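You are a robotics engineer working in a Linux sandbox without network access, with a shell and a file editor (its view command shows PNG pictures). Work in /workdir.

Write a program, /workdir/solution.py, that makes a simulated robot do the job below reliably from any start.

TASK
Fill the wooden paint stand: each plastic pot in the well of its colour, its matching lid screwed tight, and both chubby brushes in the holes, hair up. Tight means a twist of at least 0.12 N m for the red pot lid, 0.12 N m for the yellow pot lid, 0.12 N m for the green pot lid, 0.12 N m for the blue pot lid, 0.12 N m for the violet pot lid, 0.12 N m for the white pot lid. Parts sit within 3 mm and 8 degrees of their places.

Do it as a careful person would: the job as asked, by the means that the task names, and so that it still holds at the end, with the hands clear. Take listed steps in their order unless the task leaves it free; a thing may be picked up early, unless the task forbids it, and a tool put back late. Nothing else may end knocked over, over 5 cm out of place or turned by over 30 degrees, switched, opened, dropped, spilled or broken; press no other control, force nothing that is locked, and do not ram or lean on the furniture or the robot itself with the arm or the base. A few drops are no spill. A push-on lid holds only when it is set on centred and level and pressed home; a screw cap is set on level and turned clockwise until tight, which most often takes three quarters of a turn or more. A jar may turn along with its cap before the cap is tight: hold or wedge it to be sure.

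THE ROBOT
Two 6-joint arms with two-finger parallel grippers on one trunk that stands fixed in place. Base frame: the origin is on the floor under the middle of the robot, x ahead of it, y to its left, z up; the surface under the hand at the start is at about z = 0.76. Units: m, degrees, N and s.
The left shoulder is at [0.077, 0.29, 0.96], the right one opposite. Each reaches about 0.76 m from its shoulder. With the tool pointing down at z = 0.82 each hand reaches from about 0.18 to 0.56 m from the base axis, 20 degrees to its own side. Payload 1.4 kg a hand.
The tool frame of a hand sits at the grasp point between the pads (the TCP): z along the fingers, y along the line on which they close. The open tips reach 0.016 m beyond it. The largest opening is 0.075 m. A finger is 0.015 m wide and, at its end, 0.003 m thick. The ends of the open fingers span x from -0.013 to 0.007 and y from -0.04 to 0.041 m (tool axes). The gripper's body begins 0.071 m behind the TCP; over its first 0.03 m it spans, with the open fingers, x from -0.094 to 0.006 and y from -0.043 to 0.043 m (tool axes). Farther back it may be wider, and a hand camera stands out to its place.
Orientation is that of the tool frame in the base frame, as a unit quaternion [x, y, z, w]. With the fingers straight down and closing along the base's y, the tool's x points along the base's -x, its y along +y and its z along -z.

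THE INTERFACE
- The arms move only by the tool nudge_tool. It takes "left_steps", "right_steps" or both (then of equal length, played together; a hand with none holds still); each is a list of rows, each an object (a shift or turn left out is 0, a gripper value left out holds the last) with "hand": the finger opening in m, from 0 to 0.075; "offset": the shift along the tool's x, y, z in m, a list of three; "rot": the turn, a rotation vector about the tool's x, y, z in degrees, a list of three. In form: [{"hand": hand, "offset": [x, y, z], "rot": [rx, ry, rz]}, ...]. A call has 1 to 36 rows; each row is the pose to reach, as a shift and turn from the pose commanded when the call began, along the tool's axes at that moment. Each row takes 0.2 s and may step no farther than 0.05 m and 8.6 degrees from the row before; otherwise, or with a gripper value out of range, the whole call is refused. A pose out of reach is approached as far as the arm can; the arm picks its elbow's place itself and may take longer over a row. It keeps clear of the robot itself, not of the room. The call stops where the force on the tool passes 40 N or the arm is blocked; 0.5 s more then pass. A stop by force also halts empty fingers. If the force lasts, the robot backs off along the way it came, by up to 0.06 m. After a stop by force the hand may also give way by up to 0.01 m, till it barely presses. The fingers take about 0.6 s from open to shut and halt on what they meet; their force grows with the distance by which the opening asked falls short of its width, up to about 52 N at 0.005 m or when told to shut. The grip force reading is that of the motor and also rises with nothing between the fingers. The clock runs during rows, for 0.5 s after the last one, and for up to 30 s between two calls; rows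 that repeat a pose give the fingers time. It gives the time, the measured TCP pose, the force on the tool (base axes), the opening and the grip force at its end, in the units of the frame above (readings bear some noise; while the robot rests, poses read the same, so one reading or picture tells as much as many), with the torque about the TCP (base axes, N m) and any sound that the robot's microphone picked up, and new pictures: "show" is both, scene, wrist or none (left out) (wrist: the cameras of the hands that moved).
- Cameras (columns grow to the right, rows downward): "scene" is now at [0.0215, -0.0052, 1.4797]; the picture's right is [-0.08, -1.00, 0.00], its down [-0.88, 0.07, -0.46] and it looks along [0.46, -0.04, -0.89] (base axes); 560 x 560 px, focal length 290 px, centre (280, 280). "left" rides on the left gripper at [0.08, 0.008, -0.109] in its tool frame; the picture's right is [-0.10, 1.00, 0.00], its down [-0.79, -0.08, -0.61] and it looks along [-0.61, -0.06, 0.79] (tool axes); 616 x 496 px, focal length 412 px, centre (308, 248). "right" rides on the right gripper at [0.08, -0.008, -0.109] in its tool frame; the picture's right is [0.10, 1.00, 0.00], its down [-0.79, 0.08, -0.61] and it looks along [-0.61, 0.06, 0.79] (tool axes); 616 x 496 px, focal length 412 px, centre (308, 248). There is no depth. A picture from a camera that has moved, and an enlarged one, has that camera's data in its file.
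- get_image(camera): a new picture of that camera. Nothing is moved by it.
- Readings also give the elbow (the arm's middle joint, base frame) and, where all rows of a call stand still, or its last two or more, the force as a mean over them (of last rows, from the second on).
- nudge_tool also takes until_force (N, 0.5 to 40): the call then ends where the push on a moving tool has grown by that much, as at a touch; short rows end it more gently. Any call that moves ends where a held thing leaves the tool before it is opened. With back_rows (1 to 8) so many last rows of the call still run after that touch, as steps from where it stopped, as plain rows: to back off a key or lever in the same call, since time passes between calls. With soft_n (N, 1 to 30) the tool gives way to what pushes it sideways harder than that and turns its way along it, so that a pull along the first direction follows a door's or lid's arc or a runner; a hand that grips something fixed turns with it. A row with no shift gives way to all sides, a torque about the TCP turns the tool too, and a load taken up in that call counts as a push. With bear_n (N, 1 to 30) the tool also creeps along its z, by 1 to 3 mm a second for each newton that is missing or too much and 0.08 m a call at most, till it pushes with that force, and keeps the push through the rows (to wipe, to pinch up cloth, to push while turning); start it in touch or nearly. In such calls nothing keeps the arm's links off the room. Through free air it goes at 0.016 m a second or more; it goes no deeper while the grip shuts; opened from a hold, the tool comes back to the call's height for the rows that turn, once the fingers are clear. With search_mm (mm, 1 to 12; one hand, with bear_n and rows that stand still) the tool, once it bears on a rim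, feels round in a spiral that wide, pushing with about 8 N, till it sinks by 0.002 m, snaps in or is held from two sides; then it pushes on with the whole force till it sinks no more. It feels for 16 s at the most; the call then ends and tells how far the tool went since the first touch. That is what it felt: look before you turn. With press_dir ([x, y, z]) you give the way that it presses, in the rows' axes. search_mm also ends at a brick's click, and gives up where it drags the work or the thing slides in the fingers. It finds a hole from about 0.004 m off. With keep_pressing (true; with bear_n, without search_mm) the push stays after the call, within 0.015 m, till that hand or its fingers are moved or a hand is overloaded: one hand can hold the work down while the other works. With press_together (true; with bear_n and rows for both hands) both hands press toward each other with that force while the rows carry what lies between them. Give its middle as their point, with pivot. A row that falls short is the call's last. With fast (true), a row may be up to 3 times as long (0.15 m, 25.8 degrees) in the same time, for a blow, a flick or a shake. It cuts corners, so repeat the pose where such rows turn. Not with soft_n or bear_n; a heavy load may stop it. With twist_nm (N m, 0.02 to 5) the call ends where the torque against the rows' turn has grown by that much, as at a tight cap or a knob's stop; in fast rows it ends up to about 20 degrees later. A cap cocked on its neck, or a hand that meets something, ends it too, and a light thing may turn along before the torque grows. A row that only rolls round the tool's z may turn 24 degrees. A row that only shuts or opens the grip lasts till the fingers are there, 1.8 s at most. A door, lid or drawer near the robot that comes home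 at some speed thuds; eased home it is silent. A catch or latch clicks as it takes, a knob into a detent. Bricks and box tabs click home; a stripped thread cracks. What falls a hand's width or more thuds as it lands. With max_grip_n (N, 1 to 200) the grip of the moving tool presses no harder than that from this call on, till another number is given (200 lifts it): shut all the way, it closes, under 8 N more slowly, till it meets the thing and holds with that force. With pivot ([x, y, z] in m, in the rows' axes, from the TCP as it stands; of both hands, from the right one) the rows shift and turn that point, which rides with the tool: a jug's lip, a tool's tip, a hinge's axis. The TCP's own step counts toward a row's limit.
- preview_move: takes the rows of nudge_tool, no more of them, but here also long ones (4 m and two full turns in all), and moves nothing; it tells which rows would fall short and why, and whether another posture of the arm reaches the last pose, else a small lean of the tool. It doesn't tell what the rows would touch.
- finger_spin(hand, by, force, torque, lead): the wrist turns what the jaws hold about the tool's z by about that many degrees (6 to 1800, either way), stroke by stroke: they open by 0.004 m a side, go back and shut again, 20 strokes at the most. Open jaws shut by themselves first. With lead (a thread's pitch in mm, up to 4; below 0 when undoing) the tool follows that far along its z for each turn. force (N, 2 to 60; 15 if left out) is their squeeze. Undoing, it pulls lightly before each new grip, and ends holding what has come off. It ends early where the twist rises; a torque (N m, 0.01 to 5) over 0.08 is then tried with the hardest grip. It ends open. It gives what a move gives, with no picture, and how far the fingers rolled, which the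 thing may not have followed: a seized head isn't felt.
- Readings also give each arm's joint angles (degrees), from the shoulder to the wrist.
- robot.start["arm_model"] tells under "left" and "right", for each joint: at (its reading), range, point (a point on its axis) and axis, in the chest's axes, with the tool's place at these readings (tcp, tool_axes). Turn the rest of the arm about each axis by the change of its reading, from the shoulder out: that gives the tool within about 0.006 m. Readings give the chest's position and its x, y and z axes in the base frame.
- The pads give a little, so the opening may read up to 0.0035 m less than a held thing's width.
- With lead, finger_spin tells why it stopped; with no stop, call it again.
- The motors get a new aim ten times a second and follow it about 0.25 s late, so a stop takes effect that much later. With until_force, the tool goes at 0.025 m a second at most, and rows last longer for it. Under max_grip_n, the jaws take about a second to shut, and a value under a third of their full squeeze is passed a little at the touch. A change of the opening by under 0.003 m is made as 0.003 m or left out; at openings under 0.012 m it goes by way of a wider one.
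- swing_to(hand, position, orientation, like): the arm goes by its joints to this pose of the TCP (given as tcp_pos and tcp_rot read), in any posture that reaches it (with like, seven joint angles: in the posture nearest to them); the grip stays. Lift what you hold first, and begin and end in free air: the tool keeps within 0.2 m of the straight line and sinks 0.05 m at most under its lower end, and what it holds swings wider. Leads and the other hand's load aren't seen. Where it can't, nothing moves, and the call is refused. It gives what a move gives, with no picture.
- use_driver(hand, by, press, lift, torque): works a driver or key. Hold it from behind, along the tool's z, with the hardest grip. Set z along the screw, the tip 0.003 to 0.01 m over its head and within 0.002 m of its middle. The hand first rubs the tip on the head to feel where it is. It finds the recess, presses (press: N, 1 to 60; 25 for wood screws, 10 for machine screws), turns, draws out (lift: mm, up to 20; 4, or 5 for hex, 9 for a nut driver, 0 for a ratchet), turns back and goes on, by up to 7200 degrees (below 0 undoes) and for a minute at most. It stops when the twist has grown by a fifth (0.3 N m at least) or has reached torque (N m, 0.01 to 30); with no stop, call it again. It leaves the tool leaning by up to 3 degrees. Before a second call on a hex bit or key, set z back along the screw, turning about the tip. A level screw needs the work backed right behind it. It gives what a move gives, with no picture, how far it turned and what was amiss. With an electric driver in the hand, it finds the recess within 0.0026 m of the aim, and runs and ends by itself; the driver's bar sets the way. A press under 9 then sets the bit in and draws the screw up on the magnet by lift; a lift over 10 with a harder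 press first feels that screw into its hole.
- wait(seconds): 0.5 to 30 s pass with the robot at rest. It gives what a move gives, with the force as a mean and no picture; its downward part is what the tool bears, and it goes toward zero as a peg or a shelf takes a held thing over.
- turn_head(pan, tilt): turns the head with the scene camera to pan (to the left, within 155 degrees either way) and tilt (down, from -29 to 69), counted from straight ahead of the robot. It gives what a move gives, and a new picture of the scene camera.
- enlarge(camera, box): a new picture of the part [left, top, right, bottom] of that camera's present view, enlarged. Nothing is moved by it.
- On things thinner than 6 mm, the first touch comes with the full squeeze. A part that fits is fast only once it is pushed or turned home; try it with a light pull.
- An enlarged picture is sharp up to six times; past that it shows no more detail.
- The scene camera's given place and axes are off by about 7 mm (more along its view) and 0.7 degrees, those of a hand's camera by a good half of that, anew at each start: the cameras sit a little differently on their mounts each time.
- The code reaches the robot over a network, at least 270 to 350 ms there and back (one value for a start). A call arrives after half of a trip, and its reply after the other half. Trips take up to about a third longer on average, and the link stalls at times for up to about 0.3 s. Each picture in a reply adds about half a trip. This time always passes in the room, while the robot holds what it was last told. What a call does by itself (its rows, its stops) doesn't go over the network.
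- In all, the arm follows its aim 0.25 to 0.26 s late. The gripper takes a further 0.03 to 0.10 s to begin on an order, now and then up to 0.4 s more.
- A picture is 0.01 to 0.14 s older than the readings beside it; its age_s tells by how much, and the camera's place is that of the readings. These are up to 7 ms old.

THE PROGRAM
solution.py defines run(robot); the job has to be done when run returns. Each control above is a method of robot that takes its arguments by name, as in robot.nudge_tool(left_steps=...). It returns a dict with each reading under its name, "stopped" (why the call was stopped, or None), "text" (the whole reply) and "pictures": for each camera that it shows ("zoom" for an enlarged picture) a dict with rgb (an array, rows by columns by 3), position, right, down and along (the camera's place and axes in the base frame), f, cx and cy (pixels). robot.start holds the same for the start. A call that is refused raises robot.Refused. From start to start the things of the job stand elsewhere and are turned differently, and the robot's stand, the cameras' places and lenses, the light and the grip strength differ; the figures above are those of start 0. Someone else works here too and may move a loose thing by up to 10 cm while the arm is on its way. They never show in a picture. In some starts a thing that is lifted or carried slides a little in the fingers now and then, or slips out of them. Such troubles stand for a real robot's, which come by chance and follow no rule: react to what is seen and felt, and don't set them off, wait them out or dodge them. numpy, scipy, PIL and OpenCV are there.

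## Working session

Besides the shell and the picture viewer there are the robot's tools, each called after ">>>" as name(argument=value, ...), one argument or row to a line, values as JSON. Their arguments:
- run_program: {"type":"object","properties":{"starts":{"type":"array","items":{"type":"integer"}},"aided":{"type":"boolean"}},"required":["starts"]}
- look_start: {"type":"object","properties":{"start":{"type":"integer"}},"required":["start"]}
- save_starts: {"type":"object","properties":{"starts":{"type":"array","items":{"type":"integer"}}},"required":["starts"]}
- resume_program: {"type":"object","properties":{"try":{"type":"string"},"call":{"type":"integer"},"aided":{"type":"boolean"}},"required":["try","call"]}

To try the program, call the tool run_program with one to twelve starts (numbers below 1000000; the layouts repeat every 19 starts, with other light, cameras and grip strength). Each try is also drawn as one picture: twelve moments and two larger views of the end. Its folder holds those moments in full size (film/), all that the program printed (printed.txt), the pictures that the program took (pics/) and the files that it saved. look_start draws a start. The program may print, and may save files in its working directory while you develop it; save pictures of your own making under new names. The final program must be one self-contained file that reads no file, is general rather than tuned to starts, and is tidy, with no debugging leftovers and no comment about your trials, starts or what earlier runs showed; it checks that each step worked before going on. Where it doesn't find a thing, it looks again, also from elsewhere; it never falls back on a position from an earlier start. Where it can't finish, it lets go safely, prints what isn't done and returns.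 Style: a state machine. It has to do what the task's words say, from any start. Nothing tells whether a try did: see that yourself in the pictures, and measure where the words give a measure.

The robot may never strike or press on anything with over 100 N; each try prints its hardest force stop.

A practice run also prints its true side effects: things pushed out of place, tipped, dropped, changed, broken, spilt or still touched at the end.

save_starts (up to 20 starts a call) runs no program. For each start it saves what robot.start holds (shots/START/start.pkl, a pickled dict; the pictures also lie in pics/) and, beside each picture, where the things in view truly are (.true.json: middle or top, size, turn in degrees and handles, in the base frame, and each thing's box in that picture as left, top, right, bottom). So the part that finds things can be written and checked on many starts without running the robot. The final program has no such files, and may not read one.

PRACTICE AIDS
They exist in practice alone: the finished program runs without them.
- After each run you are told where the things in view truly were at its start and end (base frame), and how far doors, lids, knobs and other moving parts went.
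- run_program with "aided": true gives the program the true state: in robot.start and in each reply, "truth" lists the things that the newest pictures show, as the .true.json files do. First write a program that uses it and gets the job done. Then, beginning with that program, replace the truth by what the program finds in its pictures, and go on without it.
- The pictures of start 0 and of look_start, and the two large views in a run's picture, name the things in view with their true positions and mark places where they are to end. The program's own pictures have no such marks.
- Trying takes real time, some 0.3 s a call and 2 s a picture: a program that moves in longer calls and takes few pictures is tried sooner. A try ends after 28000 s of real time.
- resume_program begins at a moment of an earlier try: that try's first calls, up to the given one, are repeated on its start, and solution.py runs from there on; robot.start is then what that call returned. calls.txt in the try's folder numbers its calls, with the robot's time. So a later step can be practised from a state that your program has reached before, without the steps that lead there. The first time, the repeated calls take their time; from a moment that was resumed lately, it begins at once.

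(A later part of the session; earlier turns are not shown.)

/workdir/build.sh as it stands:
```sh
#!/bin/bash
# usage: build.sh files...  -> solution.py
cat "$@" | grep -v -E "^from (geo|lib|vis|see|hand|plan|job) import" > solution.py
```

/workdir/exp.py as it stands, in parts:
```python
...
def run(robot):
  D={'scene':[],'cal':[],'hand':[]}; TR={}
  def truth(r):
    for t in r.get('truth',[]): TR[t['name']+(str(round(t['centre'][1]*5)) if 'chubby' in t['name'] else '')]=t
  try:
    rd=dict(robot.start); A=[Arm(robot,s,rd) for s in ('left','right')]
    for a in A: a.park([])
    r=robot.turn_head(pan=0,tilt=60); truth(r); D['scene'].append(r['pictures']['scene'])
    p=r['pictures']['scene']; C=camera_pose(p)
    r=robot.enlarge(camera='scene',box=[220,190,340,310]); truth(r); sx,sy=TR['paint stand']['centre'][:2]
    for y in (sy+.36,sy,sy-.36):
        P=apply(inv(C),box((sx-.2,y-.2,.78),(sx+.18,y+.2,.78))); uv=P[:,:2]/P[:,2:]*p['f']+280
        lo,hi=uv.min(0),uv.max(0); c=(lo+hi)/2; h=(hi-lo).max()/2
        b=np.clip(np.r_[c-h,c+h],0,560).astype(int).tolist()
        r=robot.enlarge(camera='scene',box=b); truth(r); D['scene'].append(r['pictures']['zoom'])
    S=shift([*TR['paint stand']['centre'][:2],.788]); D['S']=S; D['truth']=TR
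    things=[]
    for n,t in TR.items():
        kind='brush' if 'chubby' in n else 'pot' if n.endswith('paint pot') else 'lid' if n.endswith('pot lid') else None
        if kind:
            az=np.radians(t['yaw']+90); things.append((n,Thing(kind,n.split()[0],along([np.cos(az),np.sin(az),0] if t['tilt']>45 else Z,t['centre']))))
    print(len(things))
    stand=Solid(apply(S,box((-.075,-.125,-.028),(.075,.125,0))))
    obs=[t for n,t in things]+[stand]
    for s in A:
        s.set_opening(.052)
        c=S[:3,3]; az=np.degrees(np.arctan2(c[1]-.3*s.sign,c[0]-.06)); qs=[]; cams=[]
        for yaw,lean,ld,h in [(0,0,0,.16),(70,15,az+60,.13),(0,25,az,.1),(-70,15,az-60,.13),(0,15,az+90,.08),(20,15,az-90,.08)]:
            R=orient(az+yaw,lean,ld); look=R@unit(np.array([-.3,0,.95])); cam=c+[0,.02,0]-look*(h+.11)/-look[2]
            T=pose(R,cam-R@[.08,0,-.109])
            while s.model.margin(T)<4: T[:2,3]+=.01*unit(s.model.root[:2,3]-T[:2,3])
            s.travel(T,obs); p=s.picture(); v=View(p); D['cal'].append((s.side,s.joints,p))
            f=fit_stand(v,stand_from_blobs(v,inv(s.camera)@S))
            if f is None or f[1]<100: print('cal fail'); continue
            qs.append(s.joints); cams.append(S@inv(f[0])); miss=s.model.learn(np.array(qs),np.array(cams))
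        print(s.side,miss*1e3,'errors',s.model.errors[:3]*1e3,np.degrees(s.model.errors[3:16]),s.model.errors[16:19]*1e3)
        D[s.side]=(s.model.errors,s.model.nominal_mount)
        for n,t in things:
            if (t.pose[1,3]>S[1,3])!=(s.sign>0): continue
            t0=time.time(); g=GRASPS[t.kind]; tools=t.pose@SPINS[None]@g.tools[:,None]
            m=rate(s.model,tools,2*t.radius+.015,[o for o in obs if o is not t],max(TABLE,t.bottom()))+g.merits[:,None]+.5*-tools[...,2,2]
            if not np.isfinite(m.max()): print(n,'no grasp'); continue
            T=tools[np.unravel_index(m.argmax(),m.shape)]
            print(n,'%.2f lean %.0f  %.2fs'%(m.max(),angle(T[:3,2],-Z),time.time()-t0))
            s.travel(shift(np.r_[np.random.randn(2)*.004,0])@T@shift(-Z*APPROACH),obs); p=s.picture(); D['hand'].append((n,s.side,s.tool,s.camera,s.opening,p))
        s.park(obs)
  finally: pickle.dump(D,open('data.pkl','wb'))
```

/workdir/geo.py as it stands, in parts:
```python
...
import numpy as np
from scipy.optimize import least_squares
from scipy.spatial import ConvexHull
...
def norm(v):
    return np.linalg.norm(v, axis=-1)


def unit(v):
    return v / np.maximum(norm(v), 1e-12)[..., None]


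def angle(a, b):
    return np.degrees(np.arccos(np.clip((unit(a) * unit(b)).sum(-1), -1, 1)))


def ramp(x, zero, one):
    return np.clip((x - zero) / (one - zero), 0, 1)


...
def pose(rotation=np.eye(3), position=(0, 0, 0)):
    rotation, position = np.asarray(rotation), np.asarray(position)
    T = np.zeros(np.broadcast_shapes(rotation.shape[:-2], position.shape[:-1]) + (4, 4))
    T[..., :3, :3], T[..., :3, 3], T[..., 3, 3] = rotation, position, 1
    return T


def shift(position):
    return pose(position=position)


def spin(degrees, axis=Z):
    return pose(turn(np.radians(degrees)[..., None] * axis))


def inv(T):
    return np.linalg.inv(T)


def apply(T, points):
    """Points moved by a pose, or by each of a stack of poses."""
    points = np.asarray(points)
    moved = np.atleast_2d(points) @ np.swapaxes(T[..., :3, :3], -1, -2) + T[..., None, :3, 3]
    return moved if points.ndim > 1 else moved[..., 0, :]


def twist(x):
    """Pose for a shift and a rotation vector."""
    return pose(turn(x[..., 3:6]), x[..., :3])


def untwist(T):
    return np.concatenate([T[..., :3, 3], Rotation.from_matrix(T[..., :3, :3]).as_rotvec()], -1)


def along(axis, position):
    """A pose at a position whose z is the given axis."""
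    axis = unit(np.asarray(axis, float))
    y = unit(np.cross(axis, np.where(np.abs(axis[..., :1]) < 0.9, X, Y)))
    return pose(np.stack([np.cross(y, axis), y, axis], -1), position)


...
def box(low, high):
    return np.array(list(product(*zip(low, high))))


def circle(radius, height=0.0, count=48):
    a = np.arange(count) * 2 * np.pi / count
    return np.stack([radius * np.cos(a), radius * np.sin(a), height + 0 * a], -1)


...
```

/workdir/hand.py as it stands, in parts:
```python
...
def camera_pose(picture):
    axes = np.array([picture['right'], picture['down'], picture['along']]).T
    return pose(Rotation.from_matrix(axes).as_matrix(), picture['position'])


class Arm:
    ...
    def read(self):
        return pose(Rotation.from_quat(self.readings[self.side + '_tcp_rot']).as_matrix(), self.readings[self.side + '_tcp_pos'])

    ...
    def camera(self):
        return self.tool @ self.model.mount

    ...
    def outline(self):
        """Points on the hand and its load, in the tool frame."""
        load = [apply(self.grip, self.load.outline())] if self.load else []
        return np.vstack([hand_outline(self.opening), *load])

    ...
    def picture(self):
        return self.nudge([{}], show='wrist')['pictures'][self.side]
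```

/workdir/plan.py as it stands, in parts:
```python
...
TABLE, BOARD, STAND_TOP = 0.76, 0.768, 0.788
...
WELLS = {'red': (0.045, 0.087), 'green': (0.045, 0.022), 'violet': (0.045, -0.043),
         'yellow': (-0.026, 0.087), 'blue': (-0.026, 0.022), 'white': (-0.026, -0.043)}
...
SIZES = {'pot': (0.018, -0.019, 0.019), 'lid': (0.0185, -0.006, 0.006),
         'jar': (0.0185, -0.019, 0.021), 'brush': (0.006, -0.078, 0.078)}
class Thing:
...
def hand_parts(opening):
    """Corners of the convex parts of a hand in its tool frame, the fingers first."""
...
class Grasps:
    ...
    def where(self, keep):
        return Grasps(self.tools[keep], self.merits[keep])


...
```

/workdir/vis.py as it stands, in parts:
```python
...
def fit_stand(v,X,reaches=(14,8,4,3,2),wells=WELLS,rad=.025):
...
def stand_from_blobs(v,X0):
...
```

View /workdir/v/a.png

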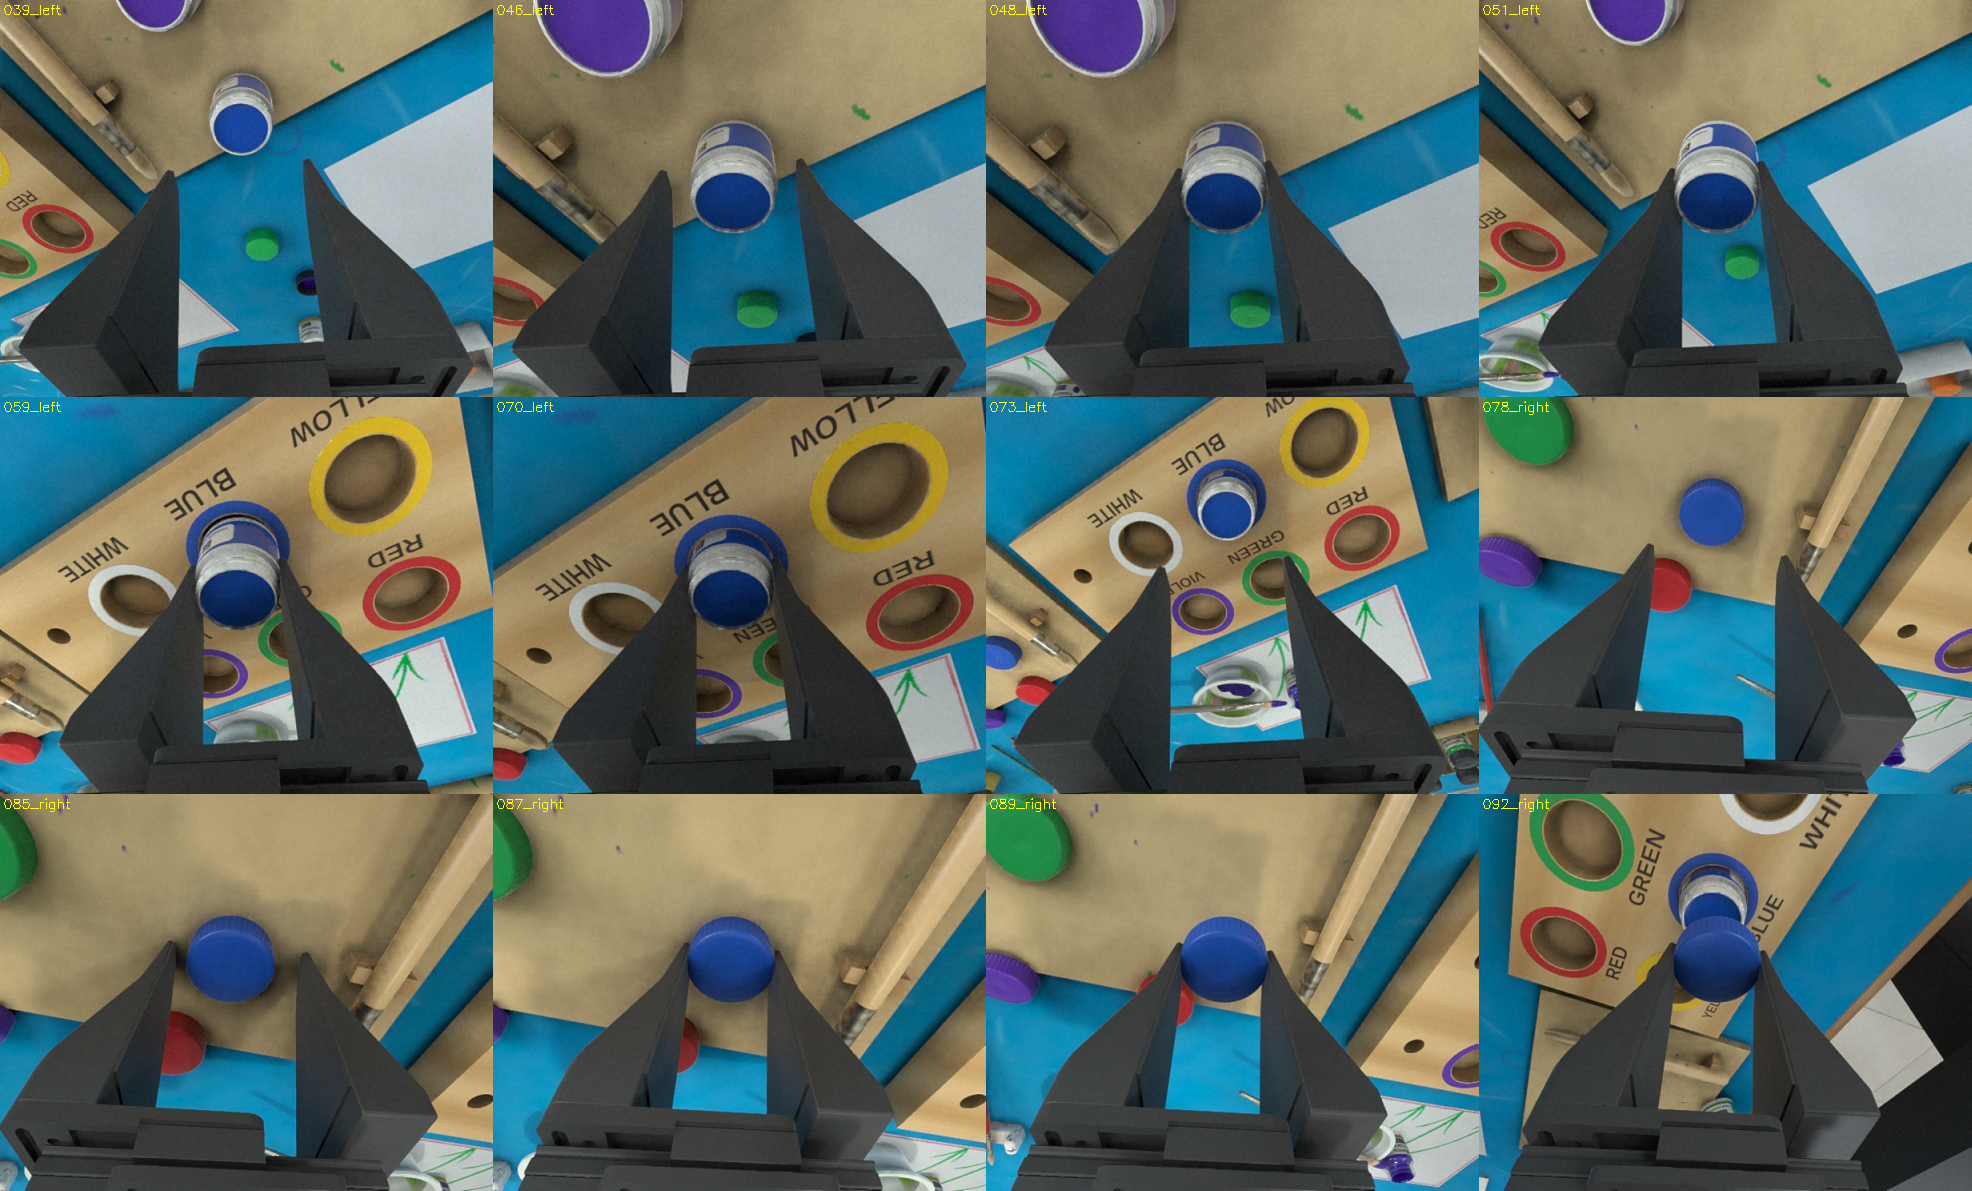

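```bash
cd /workdir && cat > see.py <<'E'
from hand import *

# ---------------------------------------------------------------- pictures

HUES = {'red': 358, 'green': 142, 'blue': 222, 'violet': 260}


class View:
    """A picture with its camera's true pose."""

    def __init__(self, picture, camera, in_front=()):
        self.rgb = picture['rgb'].astype(np.float32) / 255
        self.camera, self.focal = camera, picture['f']
        self.centre = np.array([picture['cx'], picture['cy']]) - 0.5
        self.hsv = cv2.split(cv2.cvtColor(cv2.GaussianBlur(self.rgb, (0, 0), 0.8), cv2.COLOR_RGB2HSV))
        self.maps = {}
        self.open = np.zeros(self.rgb.shape[:2], np.float32)
        self.open[2:-2, 2:-2] = 1
        for corners in in_front:
            cv2.fillConvexPoly(self.open, cv2.convexHull(self.pixels(corners).round().astype(np.int32)), 0)

    @property
    def eye(self):
        return self.camera[:3, 3]

    def pixels(self, points):
        p = apply(inv(self.camera), points)
        return p[..., :2] / np.maximum(p[..., 2:], 0.005) * self.focal + self.centre

    def rays(self, pixels):
        flat = (pixels - self.centre) / self.focal
        return np.concatenate([flat, np.ones_like(flat[..., :1])], -1) @ self.camera[:3, :3].T

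    def at_height(self, points, height):
        """The points, moved along their lines of sight to a height."""
        return self.eye + (points - self.eye) * ((height - self.eye[2]) / (points[..., 2] - self.eye[2]))[..., None]

    def sample(self, image, pixels):
        pixels = pixels.astype(np.float32)
        return cv2.remap(image, pixels[..., 0], pixels[..., 1], cv2.INTER_LINEAR)

    def like(self, paint):
        """For each pixel, 0 to 1: how much it looks like a paint, or like any of several joined by |."""
        if paint not in self.maps:
            hue, saturation, value = self.hsv

            def near(middle, inner, outer):
                return ramp(np.abs((hue - middle + 180) % 360 - 180), outer, inner)

            if '|' in paint:
                found = np.max([self.like(name) for name in paint.split('|')], 0)
            elif paint == 'white':
                found = ramp(saturation, 0.26, 0.16) * ramp(value, 0.22, 0.34)
            elif paint == 'yellow':
                found = near(48, 8, 13) * ramp(saturation, 0.55, 0.68) * ramp(value, 0.15, 0.25)
            elif paint == 'wood':
                found = near(35, 12, 20) * ramp(saturation, 0.18, 0.26) * ramp(saturation, 0.72, 0.62) * ramp(value, 0.1, 0.2)
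            elif paint == 'table':
                found = near(196, 8, 14) * ramp(saturation, 0.5, 0.7)
            else:
                found = near(HUES[paint], 10, 17) * ramp(saturation, 0.3, 0.48) * ramp(value, 0.08, 0.15)
            self.maps[paint] = found.astype(np.float32)
        return self.maps[paint]


# ---------------------------------------------------------------- what things look like

RING = 0.025


class StandLooks:
    """The top of the stand: coloured rings on wood."""

    paints = [None, 'wood', *WELLS]
    middles = np.array([(*place, 0) for place in WELLS.values()])

    def contour(self, eye):
        ring = circle(RING)
        return np.vstack([ring + middle for middle in self.middles]), np.tile(np.cross(Z, unit(ring)), (len(WELLS), 1))

    def paint_met(self, eye, rays):
        gaps = norm((eye - rays * eye[2] / rays[..., 2:])[..., None, :] - self.middles)
        return np.where(gaps.min(-1) < RING, 2 + gaps.argmin(-1), 1)


class RoundLooks:
    """A stack of cylinders, each as (low, high, radius in mm, paint of the side, of the lower end, of the upper end)."""

    def __init__(self, parts):
        self.low, self.high, self.radius = np.array([part[:3] for part in parts]).T / 1000
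        self.paints = [None, *dict.fromkeys(paint for part in parts for paint in part[3:])]
        self.faces = np.array([[self.paints.index(paint) for paint in part[3:]] for part in parts])

    def cast(self, eye, rays):
        """How far along each ray the thing is met, and the paint there."""
        o, d = eye[..., None, :], rays[..., None, :]
        a, b = (d[..., :2] ** 2).sum(-1) + 1e-15, (o[..., :2] * d[..., :2]).sum(-1)
        square = b * b - a * ((o[..., :2] ** 2).sum(-1) - self.radius**2)
        root = np.sqrt(np.maximum(square, 0))
        to_low, to_high = ((z - o[..., 2]) / (d[..., 2] + 1e-15) for z in (self.low, self.high))
        side, end = (-b - root) / a, np.minimum(to_low, to_high)
        met = np.maximum(side, end)
        met = np.where((square > 0) & (met < np.minimum((root - b) / a, np.maximum(to_low, to_high))), met, np.inf)
        part = met.argmin(-1)[..., None]
        face = np.take_along_axis(np.where(side > end, 0, np.where(to_low < to_high, 1, 2)), part, -1)
        met = met.min(-1)
        return met, np.where(np.isfinite(met), self.faces[part, face][..., 0], 0)

    def paint_met(self, eye, rays):
        return self.cast(eye, rays)[1]

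    def contour(self, eye):
        """Points and directions of the rims and flanks that can be seen."""
        points, directions = [], []
        for z, radius in {(z, r) for low, high, r in zip(self.low, self.high, self.radius) for z in (low, high)}:
            points.append(circle(radius, z, int(radius / 0.0003)))
            directions.append(unit(np.cross(Z, points[-1])))
        for low, high, radius, sign in ((*part, sign) for part in zip(self.low, self.high, self.radius) for sign in (1, -1)):
            a = np.arctan2(eye[1], eye[0]) + sign * np.arccos(min(1, radius / norm(eye[:2])))
            points.append(np.array([radius * np.cos(a), radius * np.sin(a), 0]) + np.arange(low + 0.0008, high, 0.0015)[:, None] * Z)
            directions.append(0 * points[-1] + Z)
        points, directions = np.vstack(points), np.vstack(directions)
        seen = self.cast(eye, points - eye)[0] > 1 - 0.0006 / norm(eye)
        return points[seen], directions[seen]


# ---------------------------------------------------------------- fitting looks to a picture

FREE = np.r_[0.03, 0.03, 0.03, 0.5, 0.5, 0.5]


def find_edges(view, looks, place, reach):
    """The contour points, the edges found across them within a reach in pixels, their normals and weights."""
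    eye = apply(inv(place), view.eye)
    points, directions = looks.contour(eye)
    pixels = view.pixels(apply(place, points))
    normals = unit(view.pixels(apply(place, points + 1e-4 * directions)) - pixels)[:, ::-1] * [1, -1]
    before, after = (looks.paint_met(eye, view.rays(pixels + k * normals) @ place[:3, :3]) for k in (-1.5, 1.5))
    keep = (before != after) & (view.sample(view.open, pixels[:, None] + normals[:, None] * [[-4], [0], [4]]).min(1) > 0.9)
    points, pixels, normals, before, after = (a[keep] for a in (points, pixels, normals, before, after))
    if not keep.any():
        return points, pixels, normals, np.zeros(0)

    def across(image, offsets):
        return view.sample(image, pixels[:, None] + normals[:, None] * offsets[..., None])

    steps, each = np.arange(-reach - 2, reach + 2.5), np.arange(len(points))
    likes = np.array([across(view.like(paint or 'wood'), steps) for paint in looks.paints])
    first, second = likes[before, each], likes[after, each]
    first, second = (np.where(own[:, None] > 0, 0.1 + 0.9 * mine, 1 - 0.7 * other)
                     for own, mine, other in ((before, first, second), (after, second, first)))
    colours = across(view.rgb, steps)
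    contrast = norm(colours[:, 3:-1] - colours[:, 1:-3]) / (norm(colours[:, 2:-2]) + 0.2)
    merit = first[:, :-4] * second[:, 4:] * contrast / (contrast + 0.08)
    best = (merit * (1 - 0.4 * (steps[2:-2] / (reach + 1)) ** 2)).argmax(1)
    offset, fine = steps[2:-2][best], np.arange(-2, 2.1, 0.5)
    for _ in range(2):
        slope = (np.diff(across(view.rgb, offset[:, None] + fine), axis=1) ** 2).sum(2) + 1e-9
        offset = offset + slope @ (fine[1:] - 0.25) / slope.sum(1)
    return points, pixels + normals * offset[:, None], normals, merit[each, best]


def fit(view, looks, guess, spread=FREE, axes=np.eye(3), reach=0.004):
    """Moves a pose onto the picture's edges, held by a spread along and about the given axes.

    Gives the pose, the share of the contour that lies on edges and the number of points that do.
    """
    frame, x = pose(axes, guess[:3, 3]), np.zeros(6)
    reach = np.clip(reach * view.focal / norm(guess[:3, 3] - view.eye), 3, 16)

    def moved(x):
        return frame @ twist(x) @ inv(frame) @ guess

    for pixel_reach in np.geomspace(reach, 2, 5).round():
        points, edges, normals, merit = find_edges(view, looks, moved(x), pixel_reach)
        if len(points) < 12:
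            return guess, 0, 0
        for _ in range(3):
            misses = ((view.pixels(apply(moved(x + np.vstack([np.zeros(6), 1e-6 * np.eye(6)])), points)) - edges) * normals).sum(-1)
            slopes = (misses[1:] - misses[0]) * 1e6
            weights = merit / (1 + (misses[0] / (pixel_reach / 4)) ** 2) / (pixel_reach / 2) ** 2
            x = x - np.linalg.solve(slopes * weights @ slopes.T + np.diag(spread**-2.0), slopes @ (weights * misses[0]) + x / spread**2)
    support = ramp(merit, 0.05, 0.4) * ramp(np.abs(misses[0]), 1.6, 0.6)
    return moved(x), support.mean(), support.sum()


def find_stand(view, near, span, yaws):
    """The stand's pose, by its rings, within a span of a pose."""
    cell = 0.003
    steps = np.arange(-span - 0.12, span + 0.12, cell)
    grid = np.stack(np.meshgrid(steps, steps, [0], indexing='ij'), -1)[:, :, 0]
    pixels = view.pixels(apply(near, grid))
    radii = norm(np.stack(np.mgrid[-11:12, -11:12], -1)) * cell
    ring, around = ((np.abs(radii - r) < 0.0035).astype(np.float32) for r in (0.0215, 0.03))
    rings = [cv2.filter2D(view.sample(view.like(colour), pixels), -1, ring / ring.sum() - around / around.sum()) for colour in WELLS]
    votes = np.array([sum(np.roll(found, -np.round(middle[:2] / cell).astype(int), (0, 1))
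                          for found, middle in zip(rings, apply(spin(float(yaw)), StandLooks.middles))) for yaw in yaws])
    k, i, j = np.unravel_index(votes.argmax(), votes.shape)
    return near @ shift(grid[i, j]) @ spin(float(yaws[k]))
E
cat > t5.py <<'E'
from see import *
import pickle,glob,time
np.set_printoptions(precision=2,suppress=True,linewidth=170)
for s in (0,6):
    D=pickle.load(open(f'runs/014_start{s}/data.pkl','rb'))
    for p in D['scene'][0],D['scene'][2]:
        t0=time.time(); v=View(p,camera_pose(p)); S=find_stand(v,shift([.5,0,STAND_TOP]),.35,range(-30,31,6)); t1=time.time()
        S2,q,n=fit(v,StandLooks(),S); print(s,untwist(S)[:3]*1e3,untwist(S2)[:3]*1e3,np.degrees(untwist(S2)[3:]),q,n,t1-t0,time.time()-t1)
E
python t5.py
```

```text
0 [417. -44. 788.] [417.05 -44.8  783.54] [7.5  6.07 3.36] 0.26643630208080477 76.73365499927178 0.23054051399230957 0.028074026107788086
0 [417. -44. 788.] [408.85 -42.31 802.44] [ 0.07 -0.03 -0.13] 0.9856889231673295 283.8784098721909 0.11571121215820312 0.029874086380004883
6 [579.  10. 788.] [584.19  14.24 777.89] [  7.06 -11.62  -6.79] 0.17938477756349086 51.66281593828537 0.12782883644104004 0.04408121109008789
6 [567. -47. 788.] [564.72 -46.33 788.47] [ 0.11 -0.29  0.02] 0.9680996206428689 278.81269074514626 0.17563223838806152 0.0476531982421875
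```

```bash
cd /workdir && python - <<'E'
s=open('exp.py').read()
s=s.replace("from hand import *\nfrom vis import *","from see import *")
s=s.replace("""    r=robot.enlarge(camera='scene',box=[220,190,340,310]); truth(r); sx,sy=TR['paint stand']['centre'][:2]
""","""    def zoom(lo,hi):
        P=apply(inv(C),box(lo,hi)); uv=P[:,:2]/P[:,2:]*p['f']+280
        lo,hi=uv.min(0),uv.max(0); c=(lo+hi)/2; h=(hi-lo).max()/2
        b=np.clip(np.r_[c-h,c+h],0,560).astype(int).tolist()
        r=robot.enlarge(camera='scene',box=b); truth(r); D['scene'].append(r['pictures']['zoom']); return r['pictures']['zoom']
    z=zoom((.25,-.25,.78),(.7,.25,.78)); e=find_stand(View(z,C),shift([.5,0,STAND_TOP]),.3,range(-30,31,6))
    sx,sy=round((e[0,3]-.365)/.05)*.05+.365,round(e[1,3]/.05)*.05; print(e[:2,3]*1e3,sx,sy)
""")
a=s.index("        P=apply(inv(C),box((sx-.2"); b=s.index("    S=shift([*TR")
s=s[:a]+"        zoom((sx-.2,y-.2,.78),(sx+.18,y+.2,.78))\n"+s[b:]
s=s.replace("S=shift([*TR['paint stand']['centre'][:2],.788])","S=shift([sx,sy,.788])")
s=s.replace("v=View(p); D","v=View(p,s.camera); D")
s=s.replace("""            f=fit_stand(v,stand_from_blobs(v,inv(s.camera)@S))
            if f is None or f[1]<100: print('cal fail'); continue
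            qs.append(s.joints); cams.append(S@inv(f[0]));""","""            f=fit(v,StandLooks(),find_stand(v,S,.05,range(-9,10,3))); f=fit(v,StandLooks(),f[0])
            if f[2]<100: print('cal fail',f[1:]); continue
            qs.append(s.joints); cams.append(S@inv(f[0])@s.camera);""")
s=s.replace("print(n,'%.2f lean %.0f  %.2fs'%(m.max(),angle(T[:3,2],-Z),time.time()-t0))","print('%.1f/%.0f'%(m.max(),angle(T[:3,2],-Z)),end=' ')")
s=s.replace("print(s.side,miss*1e3,'errors',s.model.errors[:3]*1e3,np.degrees(s.model.errors[3:16]),s.model.errors[16:19]*1e3)","print(s.side,'miss %.1f'%(miss*1e3))")
open('exp.py','w').write(s)
E
./build.sh geo.py plan.py hand.py see.py exp.py
```

```text
(no output)
```

>>> run_program(
  starts=[0,6],
  aided=true,
)

```text
start 0: the program ran to its end; ended at 193 s after 70 calls; force stops 0; side effects: none; picture: runs/016_start0/film.png
truly, at the start (base frame, m): red paint pot middle [0.444, 0.357, 0.787], turned 78.0 degrees; yellow paint pot middle [0.299, 0.411, 0.778], turned -172.0 degrees; green paint pot middle [0.281, 0.196, 0.783], turned -61.0 degrees; blue paint pot middle [0.451, 0.202, 0.787], turned 30.0 degrees; violet paint pot middle [0.378, 0.202, 0.787], turned 129.0 degrees; white paint pot middle [0.381, 0.393, 0.783], turned 105.0 degrees; chubby paintbrush middle [0.386, 0.127, 0.784], turned -90.0 degrees; chubby paintbrush middle [0.383, -0.238, 0.784], turned -89.0 degrees; red pot lid middle [0.472, -0.318, 0.774], turned -3.0 degrees; yellow pot lid middle [0.413, -0.477, 0.774], turned -79.0 degrees; green pot lid middle [0.392, -0.396, 0.774], turned -107.0 degrees; blue pot lid middle [0.414, -0.3, 0.774], turned -133.0 degrees; violet pot lid middle [0.482, -0.417, 0.772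], turned 2.0 degrees; white pot lid middle [0.295, -0.483, 0.771], turned 77.0 degrees; paint pot board middle [0.385, 0.24, 0.771], turned -90.0 degrees; paint stand middle [0.415, -0.05, 0.774], turned -90.0 degrees
truly, at the end (base frame, m): red paint pot middle [0.444, 0.357, 0.787], turned 78.0 degrees; yellow paint pot middle [0.299, 0.411, 0.778], turned -172.0 degrees; green paint pot middle [0.281, 0.196, 0.783], turned -61.0 degrees; blue paint pot middle [0.451, 0.202, 0.787], turned 30.0 degrees; violet paint pot middle [0.378, 0.202, 0.787], turned 129.0 degrees; white paint pot middle [0.381, 0.393, 0.783], turned 105.0 degrees; chubby paintbrush middle [0.386, 0.127, 0.784], turned -90.0 degrees; chubby paintbrush middle [0.383, -0.238, 0.784], turned -89.0 degrees; red pot lid middle [0.472, -0.318, 0.774], turned -3.0 degrees; yellow pot lid middle [0.413, -0.477, 0.774], turned -79.0 degrees; green pot lid middle [0.392, -0.396, 0.774], turned -107.0 degrees; blue pot lid middle [0.414, -0.3, 0.774], turned -133.0 degrees; violet pot lid middle [0.482, -0.417, 0.772], turned 2.0 degrees; white pot lid middle [0.295, -0.483, 0.771], turned 77.0 degrees; lid board middle [0.384, -0.349, 0.771], turned -89.0 degrees
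truly, parts that move: spare paint drawer slides from 0 (shut) to 320 (open) mm: 0 at the start, 0 to 0 on the way, 0 at the end
[419. -42.] 0.415 -0.05
14
left miss 0.9
3.0/0 2.7/0 3.0/0 3.0/0 3.0/0 3.0/0 2.9/0 right miss 1.0
2.9/0 2.9/0 2.9/0 2.9/0 2.9/0 2.9/0 2.9/0

start 6: the program ran to its end; ended at 187 s after 70 calls; force stops 0; side effects: none; picture: runs/016_start6/film.png
truly, at the start (base frame, m): red paint pot middle [0.579, 0.264, 0.787], turned -115.0 degrees; yellow paint pot middle [0.639, 0.386, 0.783], turned -98.0 degrees; green paint pot middle [0.468, 0.186, 0.787], turned 127.0 degrees; blue paint pot middle [0.58, 0.19, 0.787], turned -88.0 degrees; violet paint pot middle [0.477, 0.272, 0.787], turned 28.0 degrees; white paint pot middle [0.471, 0.334, 0.787], turned 176.0 degrees; chubby paintbrush middle [0.538, 0.123, 0.784], turned -90.0 degrees; chubby paintbrush middle [0.496, -0.234, 0.784], turned -85.0 degrees; red pot lid middle [0.449, -0.325, 0.774], turned -72.0 degrees; yellow pot lid middle [0.502, -0.432, 0.774], turned -66.0 degrees; green pot lid middle [0.525, -0.323, 0.774], turned 159.0 degrees; blue pot lid middle [0.601, -0.286, 0.771], turned -40.0 degrees; violet pot lid middle [0.435, -0.487, 0.772], turned 81.0 degrees; white pot lid middle [0.611, -0.406, 0.772], turned 65.0 degrees; lid board middle [0.506, -0.345, 0.771], turned -85.0 degrees; paint pot board middle [0.538, 0.236, 0.771], turned -90.0 degrees
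truly, at the end (base frame, m): red paint pot middle [0.579, 0.264, 0.787], turned -115.0 degrees; yellow paint pot middle [0.639, 0.386, 0.783], turned -98.0 degrees; green paint pot middle [0.468, 0.186, 0.787], turned 127.0 degrees; blue paint pot middle [0.58, 0.19, 0.787], turned -88.0 degrees; violet paint pot middle [0.477, 0.272, 0.787], turned 28.0 degrees; white paint pot middle [0.471, 0.334, 0.787], turned 176.0 degrees; chubby paintbrush middle [0.538, 0.123, 0.784], turned -90.0 degrees; chubby paintbrush middle [0.496, -0.234, 0.784], turned -85.0 degrees; red pot lid middle [0.449, -0.325, 0.774], turned -72.0 degrees; yellow pot lid middle [0.502, -0.432, 0.774], turned -66.0 degrees; green pot lid middle [0.525, -0.323, 0.774], turned 159.0 degrees; blue pot lid middle [0.601, -0.286, 0.771], turned -40.0 degrees; violet pot lid middle [0.435, -0.487, 0.772], turned 81.0 degrees; white pot lid middle [0.611, -0.406, 0.772], turned 65.0 degrees
truly, parts that move: pen drawer slides from 0 (shut) to 320 (open) mm: 0 at the start, 0 to 0 on the way, 0 at the end; spare paint drawer slides from 0 (shut) to 320 (open) mm: 0 at the start, 0 to 0 on the way, 0 at the end
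[566. -48.] 0.565 -0.05
14
left miss 0.8
2.9/8 2.8/30 3.0/0 2.9/15 3.0/0 3.0/0 2.7/8 right miss 0.8
2.9/0 2.9/0 2.9/0 2.9/0 2.8/15 2.9/0 2.7/23
```

```bash
cd /workdir && cat > dv.py <<'E'
from see import *
import pickle,glob,time,sys
np.set_printoptions(precision=2,suppress=True,linewidth=170)
def crop(v,centre,half,size=240,draw=()):
    c=v.pixels(np.array(centre)); h=half*v.focal/apply(inv(v.camera),np.array(centre))[2]; k=size/(2*h)
    M=np.array([[k,0,size/2-k*c[0]],[0,k,size/2-k*c[1]]])
    im=cv2.warpAffine((v.rgb[...,::-1]*255).astype(np.uint8),M,(size,size),flags=cv2.INTER_CUBIC)
    for looks,P,col in draw:
        pts=v.pixels(apply(P,looks.contour(apply(inv(P),v.eye))[0]))@M[:,:2].T+M[:,2]
        for p in pts.round().astype(int):
            if 0<=p[0]<size and 0<=p[1]<size: im[p[1],p[0]]=col
    return im
def label(im,*t):
    for i,s in enumerate(t): cv2.putText(im,s,(2,11+12*i),0,.38,(0,0,0),2); cv2.putText(im,s,(2,11+12*i),0,.38,(0,255,255),1)
    return im
def sheet(ims,cols,name='v/a.png'):
    ims=list(ims)
    while len(ims)%cols: ims.append(ims[0]*0)
    cv2.imwrite(name,np.vstack([np.hstack(ims[i:i+cols]) for i in range(0,len(ims),cols)]))
E
cat > t6.py <<'E'
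from dv import *
ims=[]
for s,names in ((0,('red paint pot','yellow paint pot','white paint pot','violet pot lid','white pot lid')),(6,('yellow paint pot','white paint pot','white pot lid'))):
  D=pickle.load(open(f'runs/016_start{s}/data.pkl','rb'))
  for n,side,tool,cam,op,p in D['hand']:
    if n in names: ims.append(crop(View(p,cam),D['truth'][n]['centre'],.03,330))
    if 'chubby' in n and side=='left': ims.append(crop(View(p,cam),D['truth'][n]['centre'],.1,330)); ims.append(crop(View(p,cam),np.array(D['truth'][n]['centre'])+[.055 if s else -.06,0,0],.035,330))
sheet(ims,4)
E
python t6.py
```

```text
(no output)
```

View /workdir/v/a.png

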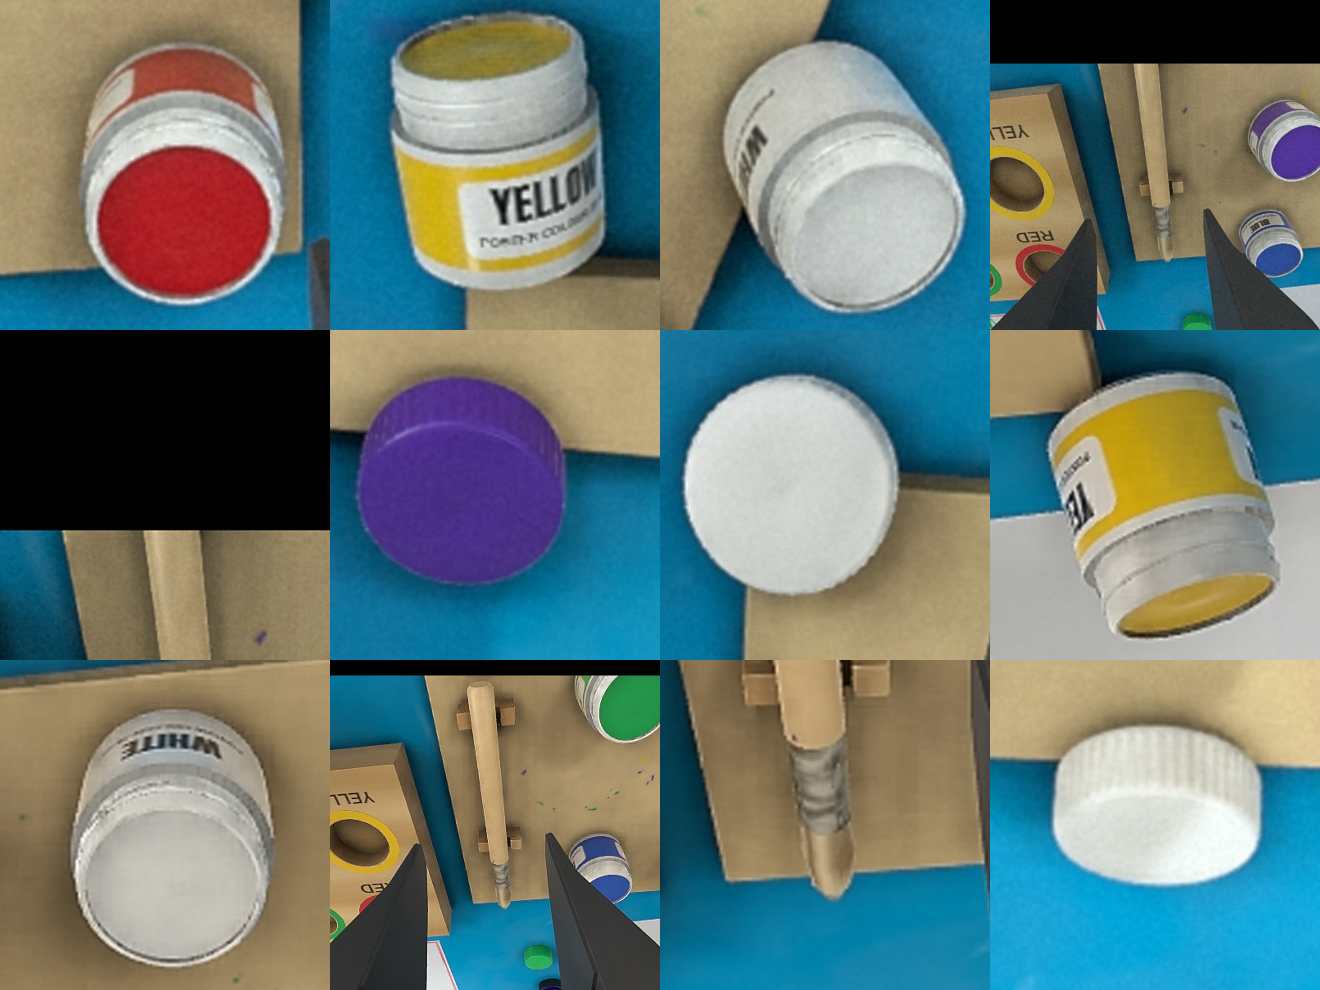

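```bash
cd /workdir && python - <<'E'
s=open('geo.py').read()
s=s.replace("from scipy.optimize","from numpy.lib.stride_tricks import sliding_window_view\nfrom scipy.ndimage import maximum_filter\nfrom scipy.optimize")
open('geo.py','w').write(s)
s=open('see.py').read()
s=s.replace("""                found = np.max([self.like(name) for name in paint.split('|')], 0)
""","""                mostly, partly = paint.split('|')
                found = np.maximum(self.like(mostly), 0.8 * self.like(partly))
""").replace("or like any of several joined by |.","or like two joined by |, mostly the first.")
s=s.replace("""            elif paint == 'yellow':""","""            elif paint == 'metal':
                found = ramp(saturation, 0.34, 0.22) * ramp(value, 0.1, 0.18)
            elif paint == 'yellow':""")
s=s.replace("""# ---------------------------------------------------------------- fitting""","""def looks_of(kind, colour):
    white, label = ['white'] * 3, [f'{colour}|white', 'white', 'white']
    body = [(-19, -17, 18, *white), (-17, 4.5, 18, *label), (4.5, 6.5, 18, *white)]
    if colour == 'white':
        body = [(-19, 6.5, 18, *white)]
    return RoundLooks({
        'pot': body + [(6.5, 19, 15.7, *white), (18.95, 19.05, 14.3, *[colour] * 3)],
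        'jar': body + [(6.5, 9, 15.7, *white), (9, 21, 18.5, *[colour] * 3)],
        'lid': [(-6, 6, 18.5, *[colour] * 3)],
        'brush': [(-78, 34, 6, *['wood'] * 3), (34, 59, 5, *['metal'] * 3), (59, 73, 4.3, *['wood'] * 3)],
    }[kind])


# ---------------------------------------------------------------- fitting""")
s+='''

def match(view, looks, centre, axes, span):
    """For each axis: the best pose within a span across the line of sight, and how well its paints agree."""
    cell, half = 0.0016, 20
    count = int(span / cell)
    steps = np.arange(-half - count, half + count + 1) * cell
    grid = apply(along(centre - view.eye, centre), np.stack(np.meshgrid(steps, steps, [0]), -1)[:, :, 0])
    middle = slice(count, len(steps) - count)
    places = along(axes, centre)
    met = looks.paint_met(apply(inv(places), view.eye)[:, None, None], (grid[middle, middle] - view.eye) @ places[:, None, :3, :3])
    pixels = view.pixels(grid)
    seen = view.sample(view.open, pixels)

    def total(regions, image):
        windows = sliding_window_view(image, met.shape[1:]).reshape(-1, met[0].size)
        return regions.reshape(len(axes), -1).astype(np.float32) @ windows.T

    likes = [view.sample(view.like(paint), pixels) * seen for paint in looks.paints[1:]]
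    areas = np.array([total(met == i + 1, seen) for i in range(len(likes))]) + 1e-3
    shares = np.array([total(met == i + 1, like) for i, like in enumerate(likes)]) / areas
    around = maximum_filter(met > 0, (1, 5, 5)) & (met == 0)
    spill = total(around, np.max(likes, 0)) / (total(around, seen) + 1e-3)
    shown = areas.sum(0) / (met > 0).sum((1, 2))[:, None]
    merits = ((shares * areas**0.7).sum(0) / (areas**0.7).sum(0) - 0.6 * spill) * ramp(shown, 0.2, 0.6)
    corner = slice(half, len(steps) - half)
    return along(axes, grid[corner, corner].reshape(-1, 3)[merits.argmax(1)]), merits.max(1)


def directions(tilts, step):
    """Axes at these tilts from upright, about a step in degrees apart."""
    rings = [(np.radians(tilt), max(1, round(360 / step * np.sin(np.radians(tilt))))) for tilt in tilts]
    return np.vstack([circle(np.sin(tilt), np.cos(tilt), count) for tilt, count in rings])


def blobs(view, paint, low, high, width, count):
    """Middles of the patches of a paint that are about so wide, in a level rectangle."""
    cell = 0.002
    grid = np.stack(np.meshgrid(np.arange(low[0], high[0], cell), np.arange(low[1], high[1], cell), [0.785]), -1)[:, :, 0]
    found = view.sample(view.like(paint) * view.open, view.pixels(grid))
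    strength = np.subtract(*(cv2.GaussianBlur(found, (0, 0), k * width / cell) for k in (0.3, 0.9)))
    peaks = (strength == maximum_filter(strength, int(1.4 * width / cell))) & (strength > 0.1)
    return grid[peaks][np.argsort(-strength[peaks])[:count]]


def resting(view, thing, place, floor):
    """A pose, moved along the line of sight till the thing rests on a floor."""
    depth = place[2, 3] - apply(place, thing.outline())[:, 2].min()
    return pose(place[:3, :3], view.at_height(place[:3, 3], floor + depth))


def find_round(view, thing, seed, floor=TABLE + 0.004):
    """The pose and merit of a pot, lid or jar that rests near a point."""
    looks = looks_of(thing.kind, thing.colour)
    axes = directions([0, 14, 27], 14) if thing.kind == 'lid' else directions([0, 20, 90, 160, 180], 15)
    places, merits = match(view, looks, view.at_height(seed, floor + SIZES[thing.kind][2]), axes, 0.02)
    found = []
    while len(found) < 4 and merits.max() > 0.35:
        guess = places[merits.argmax()]
        merits[angle(axes, guess[:3, 2]) < 18] = 0
        place, support, _ = fit(view, looks, resting(view, thing, guess, floor), np.r_[0.02, 0.02, 0.004, 0.2, 0.2, 0.2], reach=0.003)
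        found.append((place, (support + match(view, looks, place[:3, 3], place[None, :3, 2], 0)[1][0]) / 2))
    return max(found, key=lambda entry: entry[1], default=(None, 0))
'''
open('see.py','w').write(s)
E
cat > t7.py <<'E'
from dv import *
ims=[]; res={}
for f in sys.argv[1:]:
  D=pickle.load(open(f'{f}/data.pkl','rb'))
  for n,side,tool,cam,op,p in D['hand']:
    if 'chubby' in n: continue
    t=D['truth'][n]; c=np.array(t['centre']); th=Thing('lid' if 'lid' in n else 'pot',n.split()[0],None)
    t0=time.time(); v=View(p,cam,[apply(tool,q) for q in hand_parts(op)[:5]])
    seeds=blobs(v,th.colour,c-.05,c+.05,.03,3)
    P,m=max([find_round(v,th,s) for s in seeds],key=lambda e:e[1],default=(None,0))
    if P is None: print(n,'none'); continue
    print(f[-7:],n[:12].ljust(12),th.kind,'m %.2f'%m,(P[:3,3]-c)*1e3,'tilt %.1f'%angle(P[:3,2],Z),t['tilt'],'%.2fs'%(time.time()-t0),len(seeds))
    L=looks_of(th.kind,th.colour); ims.append(crop(v,c,.03,220,[(L,P,(0,0,0) if th.colour=='white' else (255,0,255))]))
sheet(ims,8)
E
python t7.py runs/016*
```

```text
_start0 red paint po pot m 0.58 [ 8.28  1.52 -2.15] tilt 15.2 0 0.18s 1
_start0 yellow paint pot m 0.54 [ 0.07  0.75 -4.52] tilt 92.8 90 0.13s 1
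_start0 green paint  pot m 0.92 [-1.44  0.77  3.61] tilt 20.0 20 0.14s 1
_start0 blue paint p pot m 0.87 [ 2.13  1.75 -2.55] tilt 1.1 0 0.14s 1
_start0 violet paint pot m 0.82 [ 2.33  0.44 -3.79] tilt 1.2 0 0.14s 1
_start0 white paint  pot m 0.94 [-1.    3.    5.19] tilt 15.1 20 0.10s 1
_start0 red pot lid  lid m 0.96 [-1.35 -5.23 -2.13] tilt 2.8 0 0.07s 1
_start0 yellow pot l lid m 0.97 [-2.84 -5.99  0.5 ] tilt 19.2 0 0.07s 1
_start0 green pot li lid m 0.93 [-0.85 -4.59 -2.37] tilt 0.8 0 0.07s 1
_start0 blue pot lid lid m 0.97 [-1.96 -3.33 -2.48] tilt 1.4 0 0.07s 1
_start0 violet pot l lid m 0.93 [-1.76 -6.    2.88] tilt 22.4 19 0.07s 1
_start0 white pot li lid m 0.98 [-2.03 -6.68  1.95] tilt 21.7 18 0.07s 1
_start6 red paint po pot m 0.75 [2.53 1.71 0.23] tilt 1.6 0 0.22s 1
_start6 yellow paint pot m 0.49 [-3.19  0.17 -4.14] tilt 161.7 18 0.34s 2
_start6 green paint  pot m 0.80 [ 0.96  0.3  -0.37] tilt 1.8 0 0.19s 1
_start6 blue paint p pot m 0.82 [ 2.6   1.48 -0.43] tilt 2.2 0 0.40s 2
_start6 violet paint pot m 0.86 [ 2.96  1.27 -0.69] tilt 1.7 0 0.18s 1
_start6 white paint  pot m 0.96 [2.2  1.19 1.09] tilt 3.5 0 0.22s 2
_start6 red pot lid  lid m 0.96 [-0.85 -1.32 -2.78] tilt 3.2 0 0.10s 1
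_start6 yellow pot l lid m 0.98 [-1.18 -2.52 -3.  ] tilt 12.3 0 0.10s 1
_start6 green pot li lid m 0.87 [-0.89 -0.15 -0.78] tilt 10.6 0 0.10s 1
_start6 blue pot lid lid m 0.95 [-1.62 -1.21 -1.65] tilt 4.7 18 0.10s 1
_start6 violet pot l lid m 0.87 [-3.02 -1.44  4.4 ] tilt 33.3 19 0.09s 1
_start6 white pot li lid m 0.94 [-1.58  0.09 -1.6 ] tilt 20.1 19 0.08s 1
```

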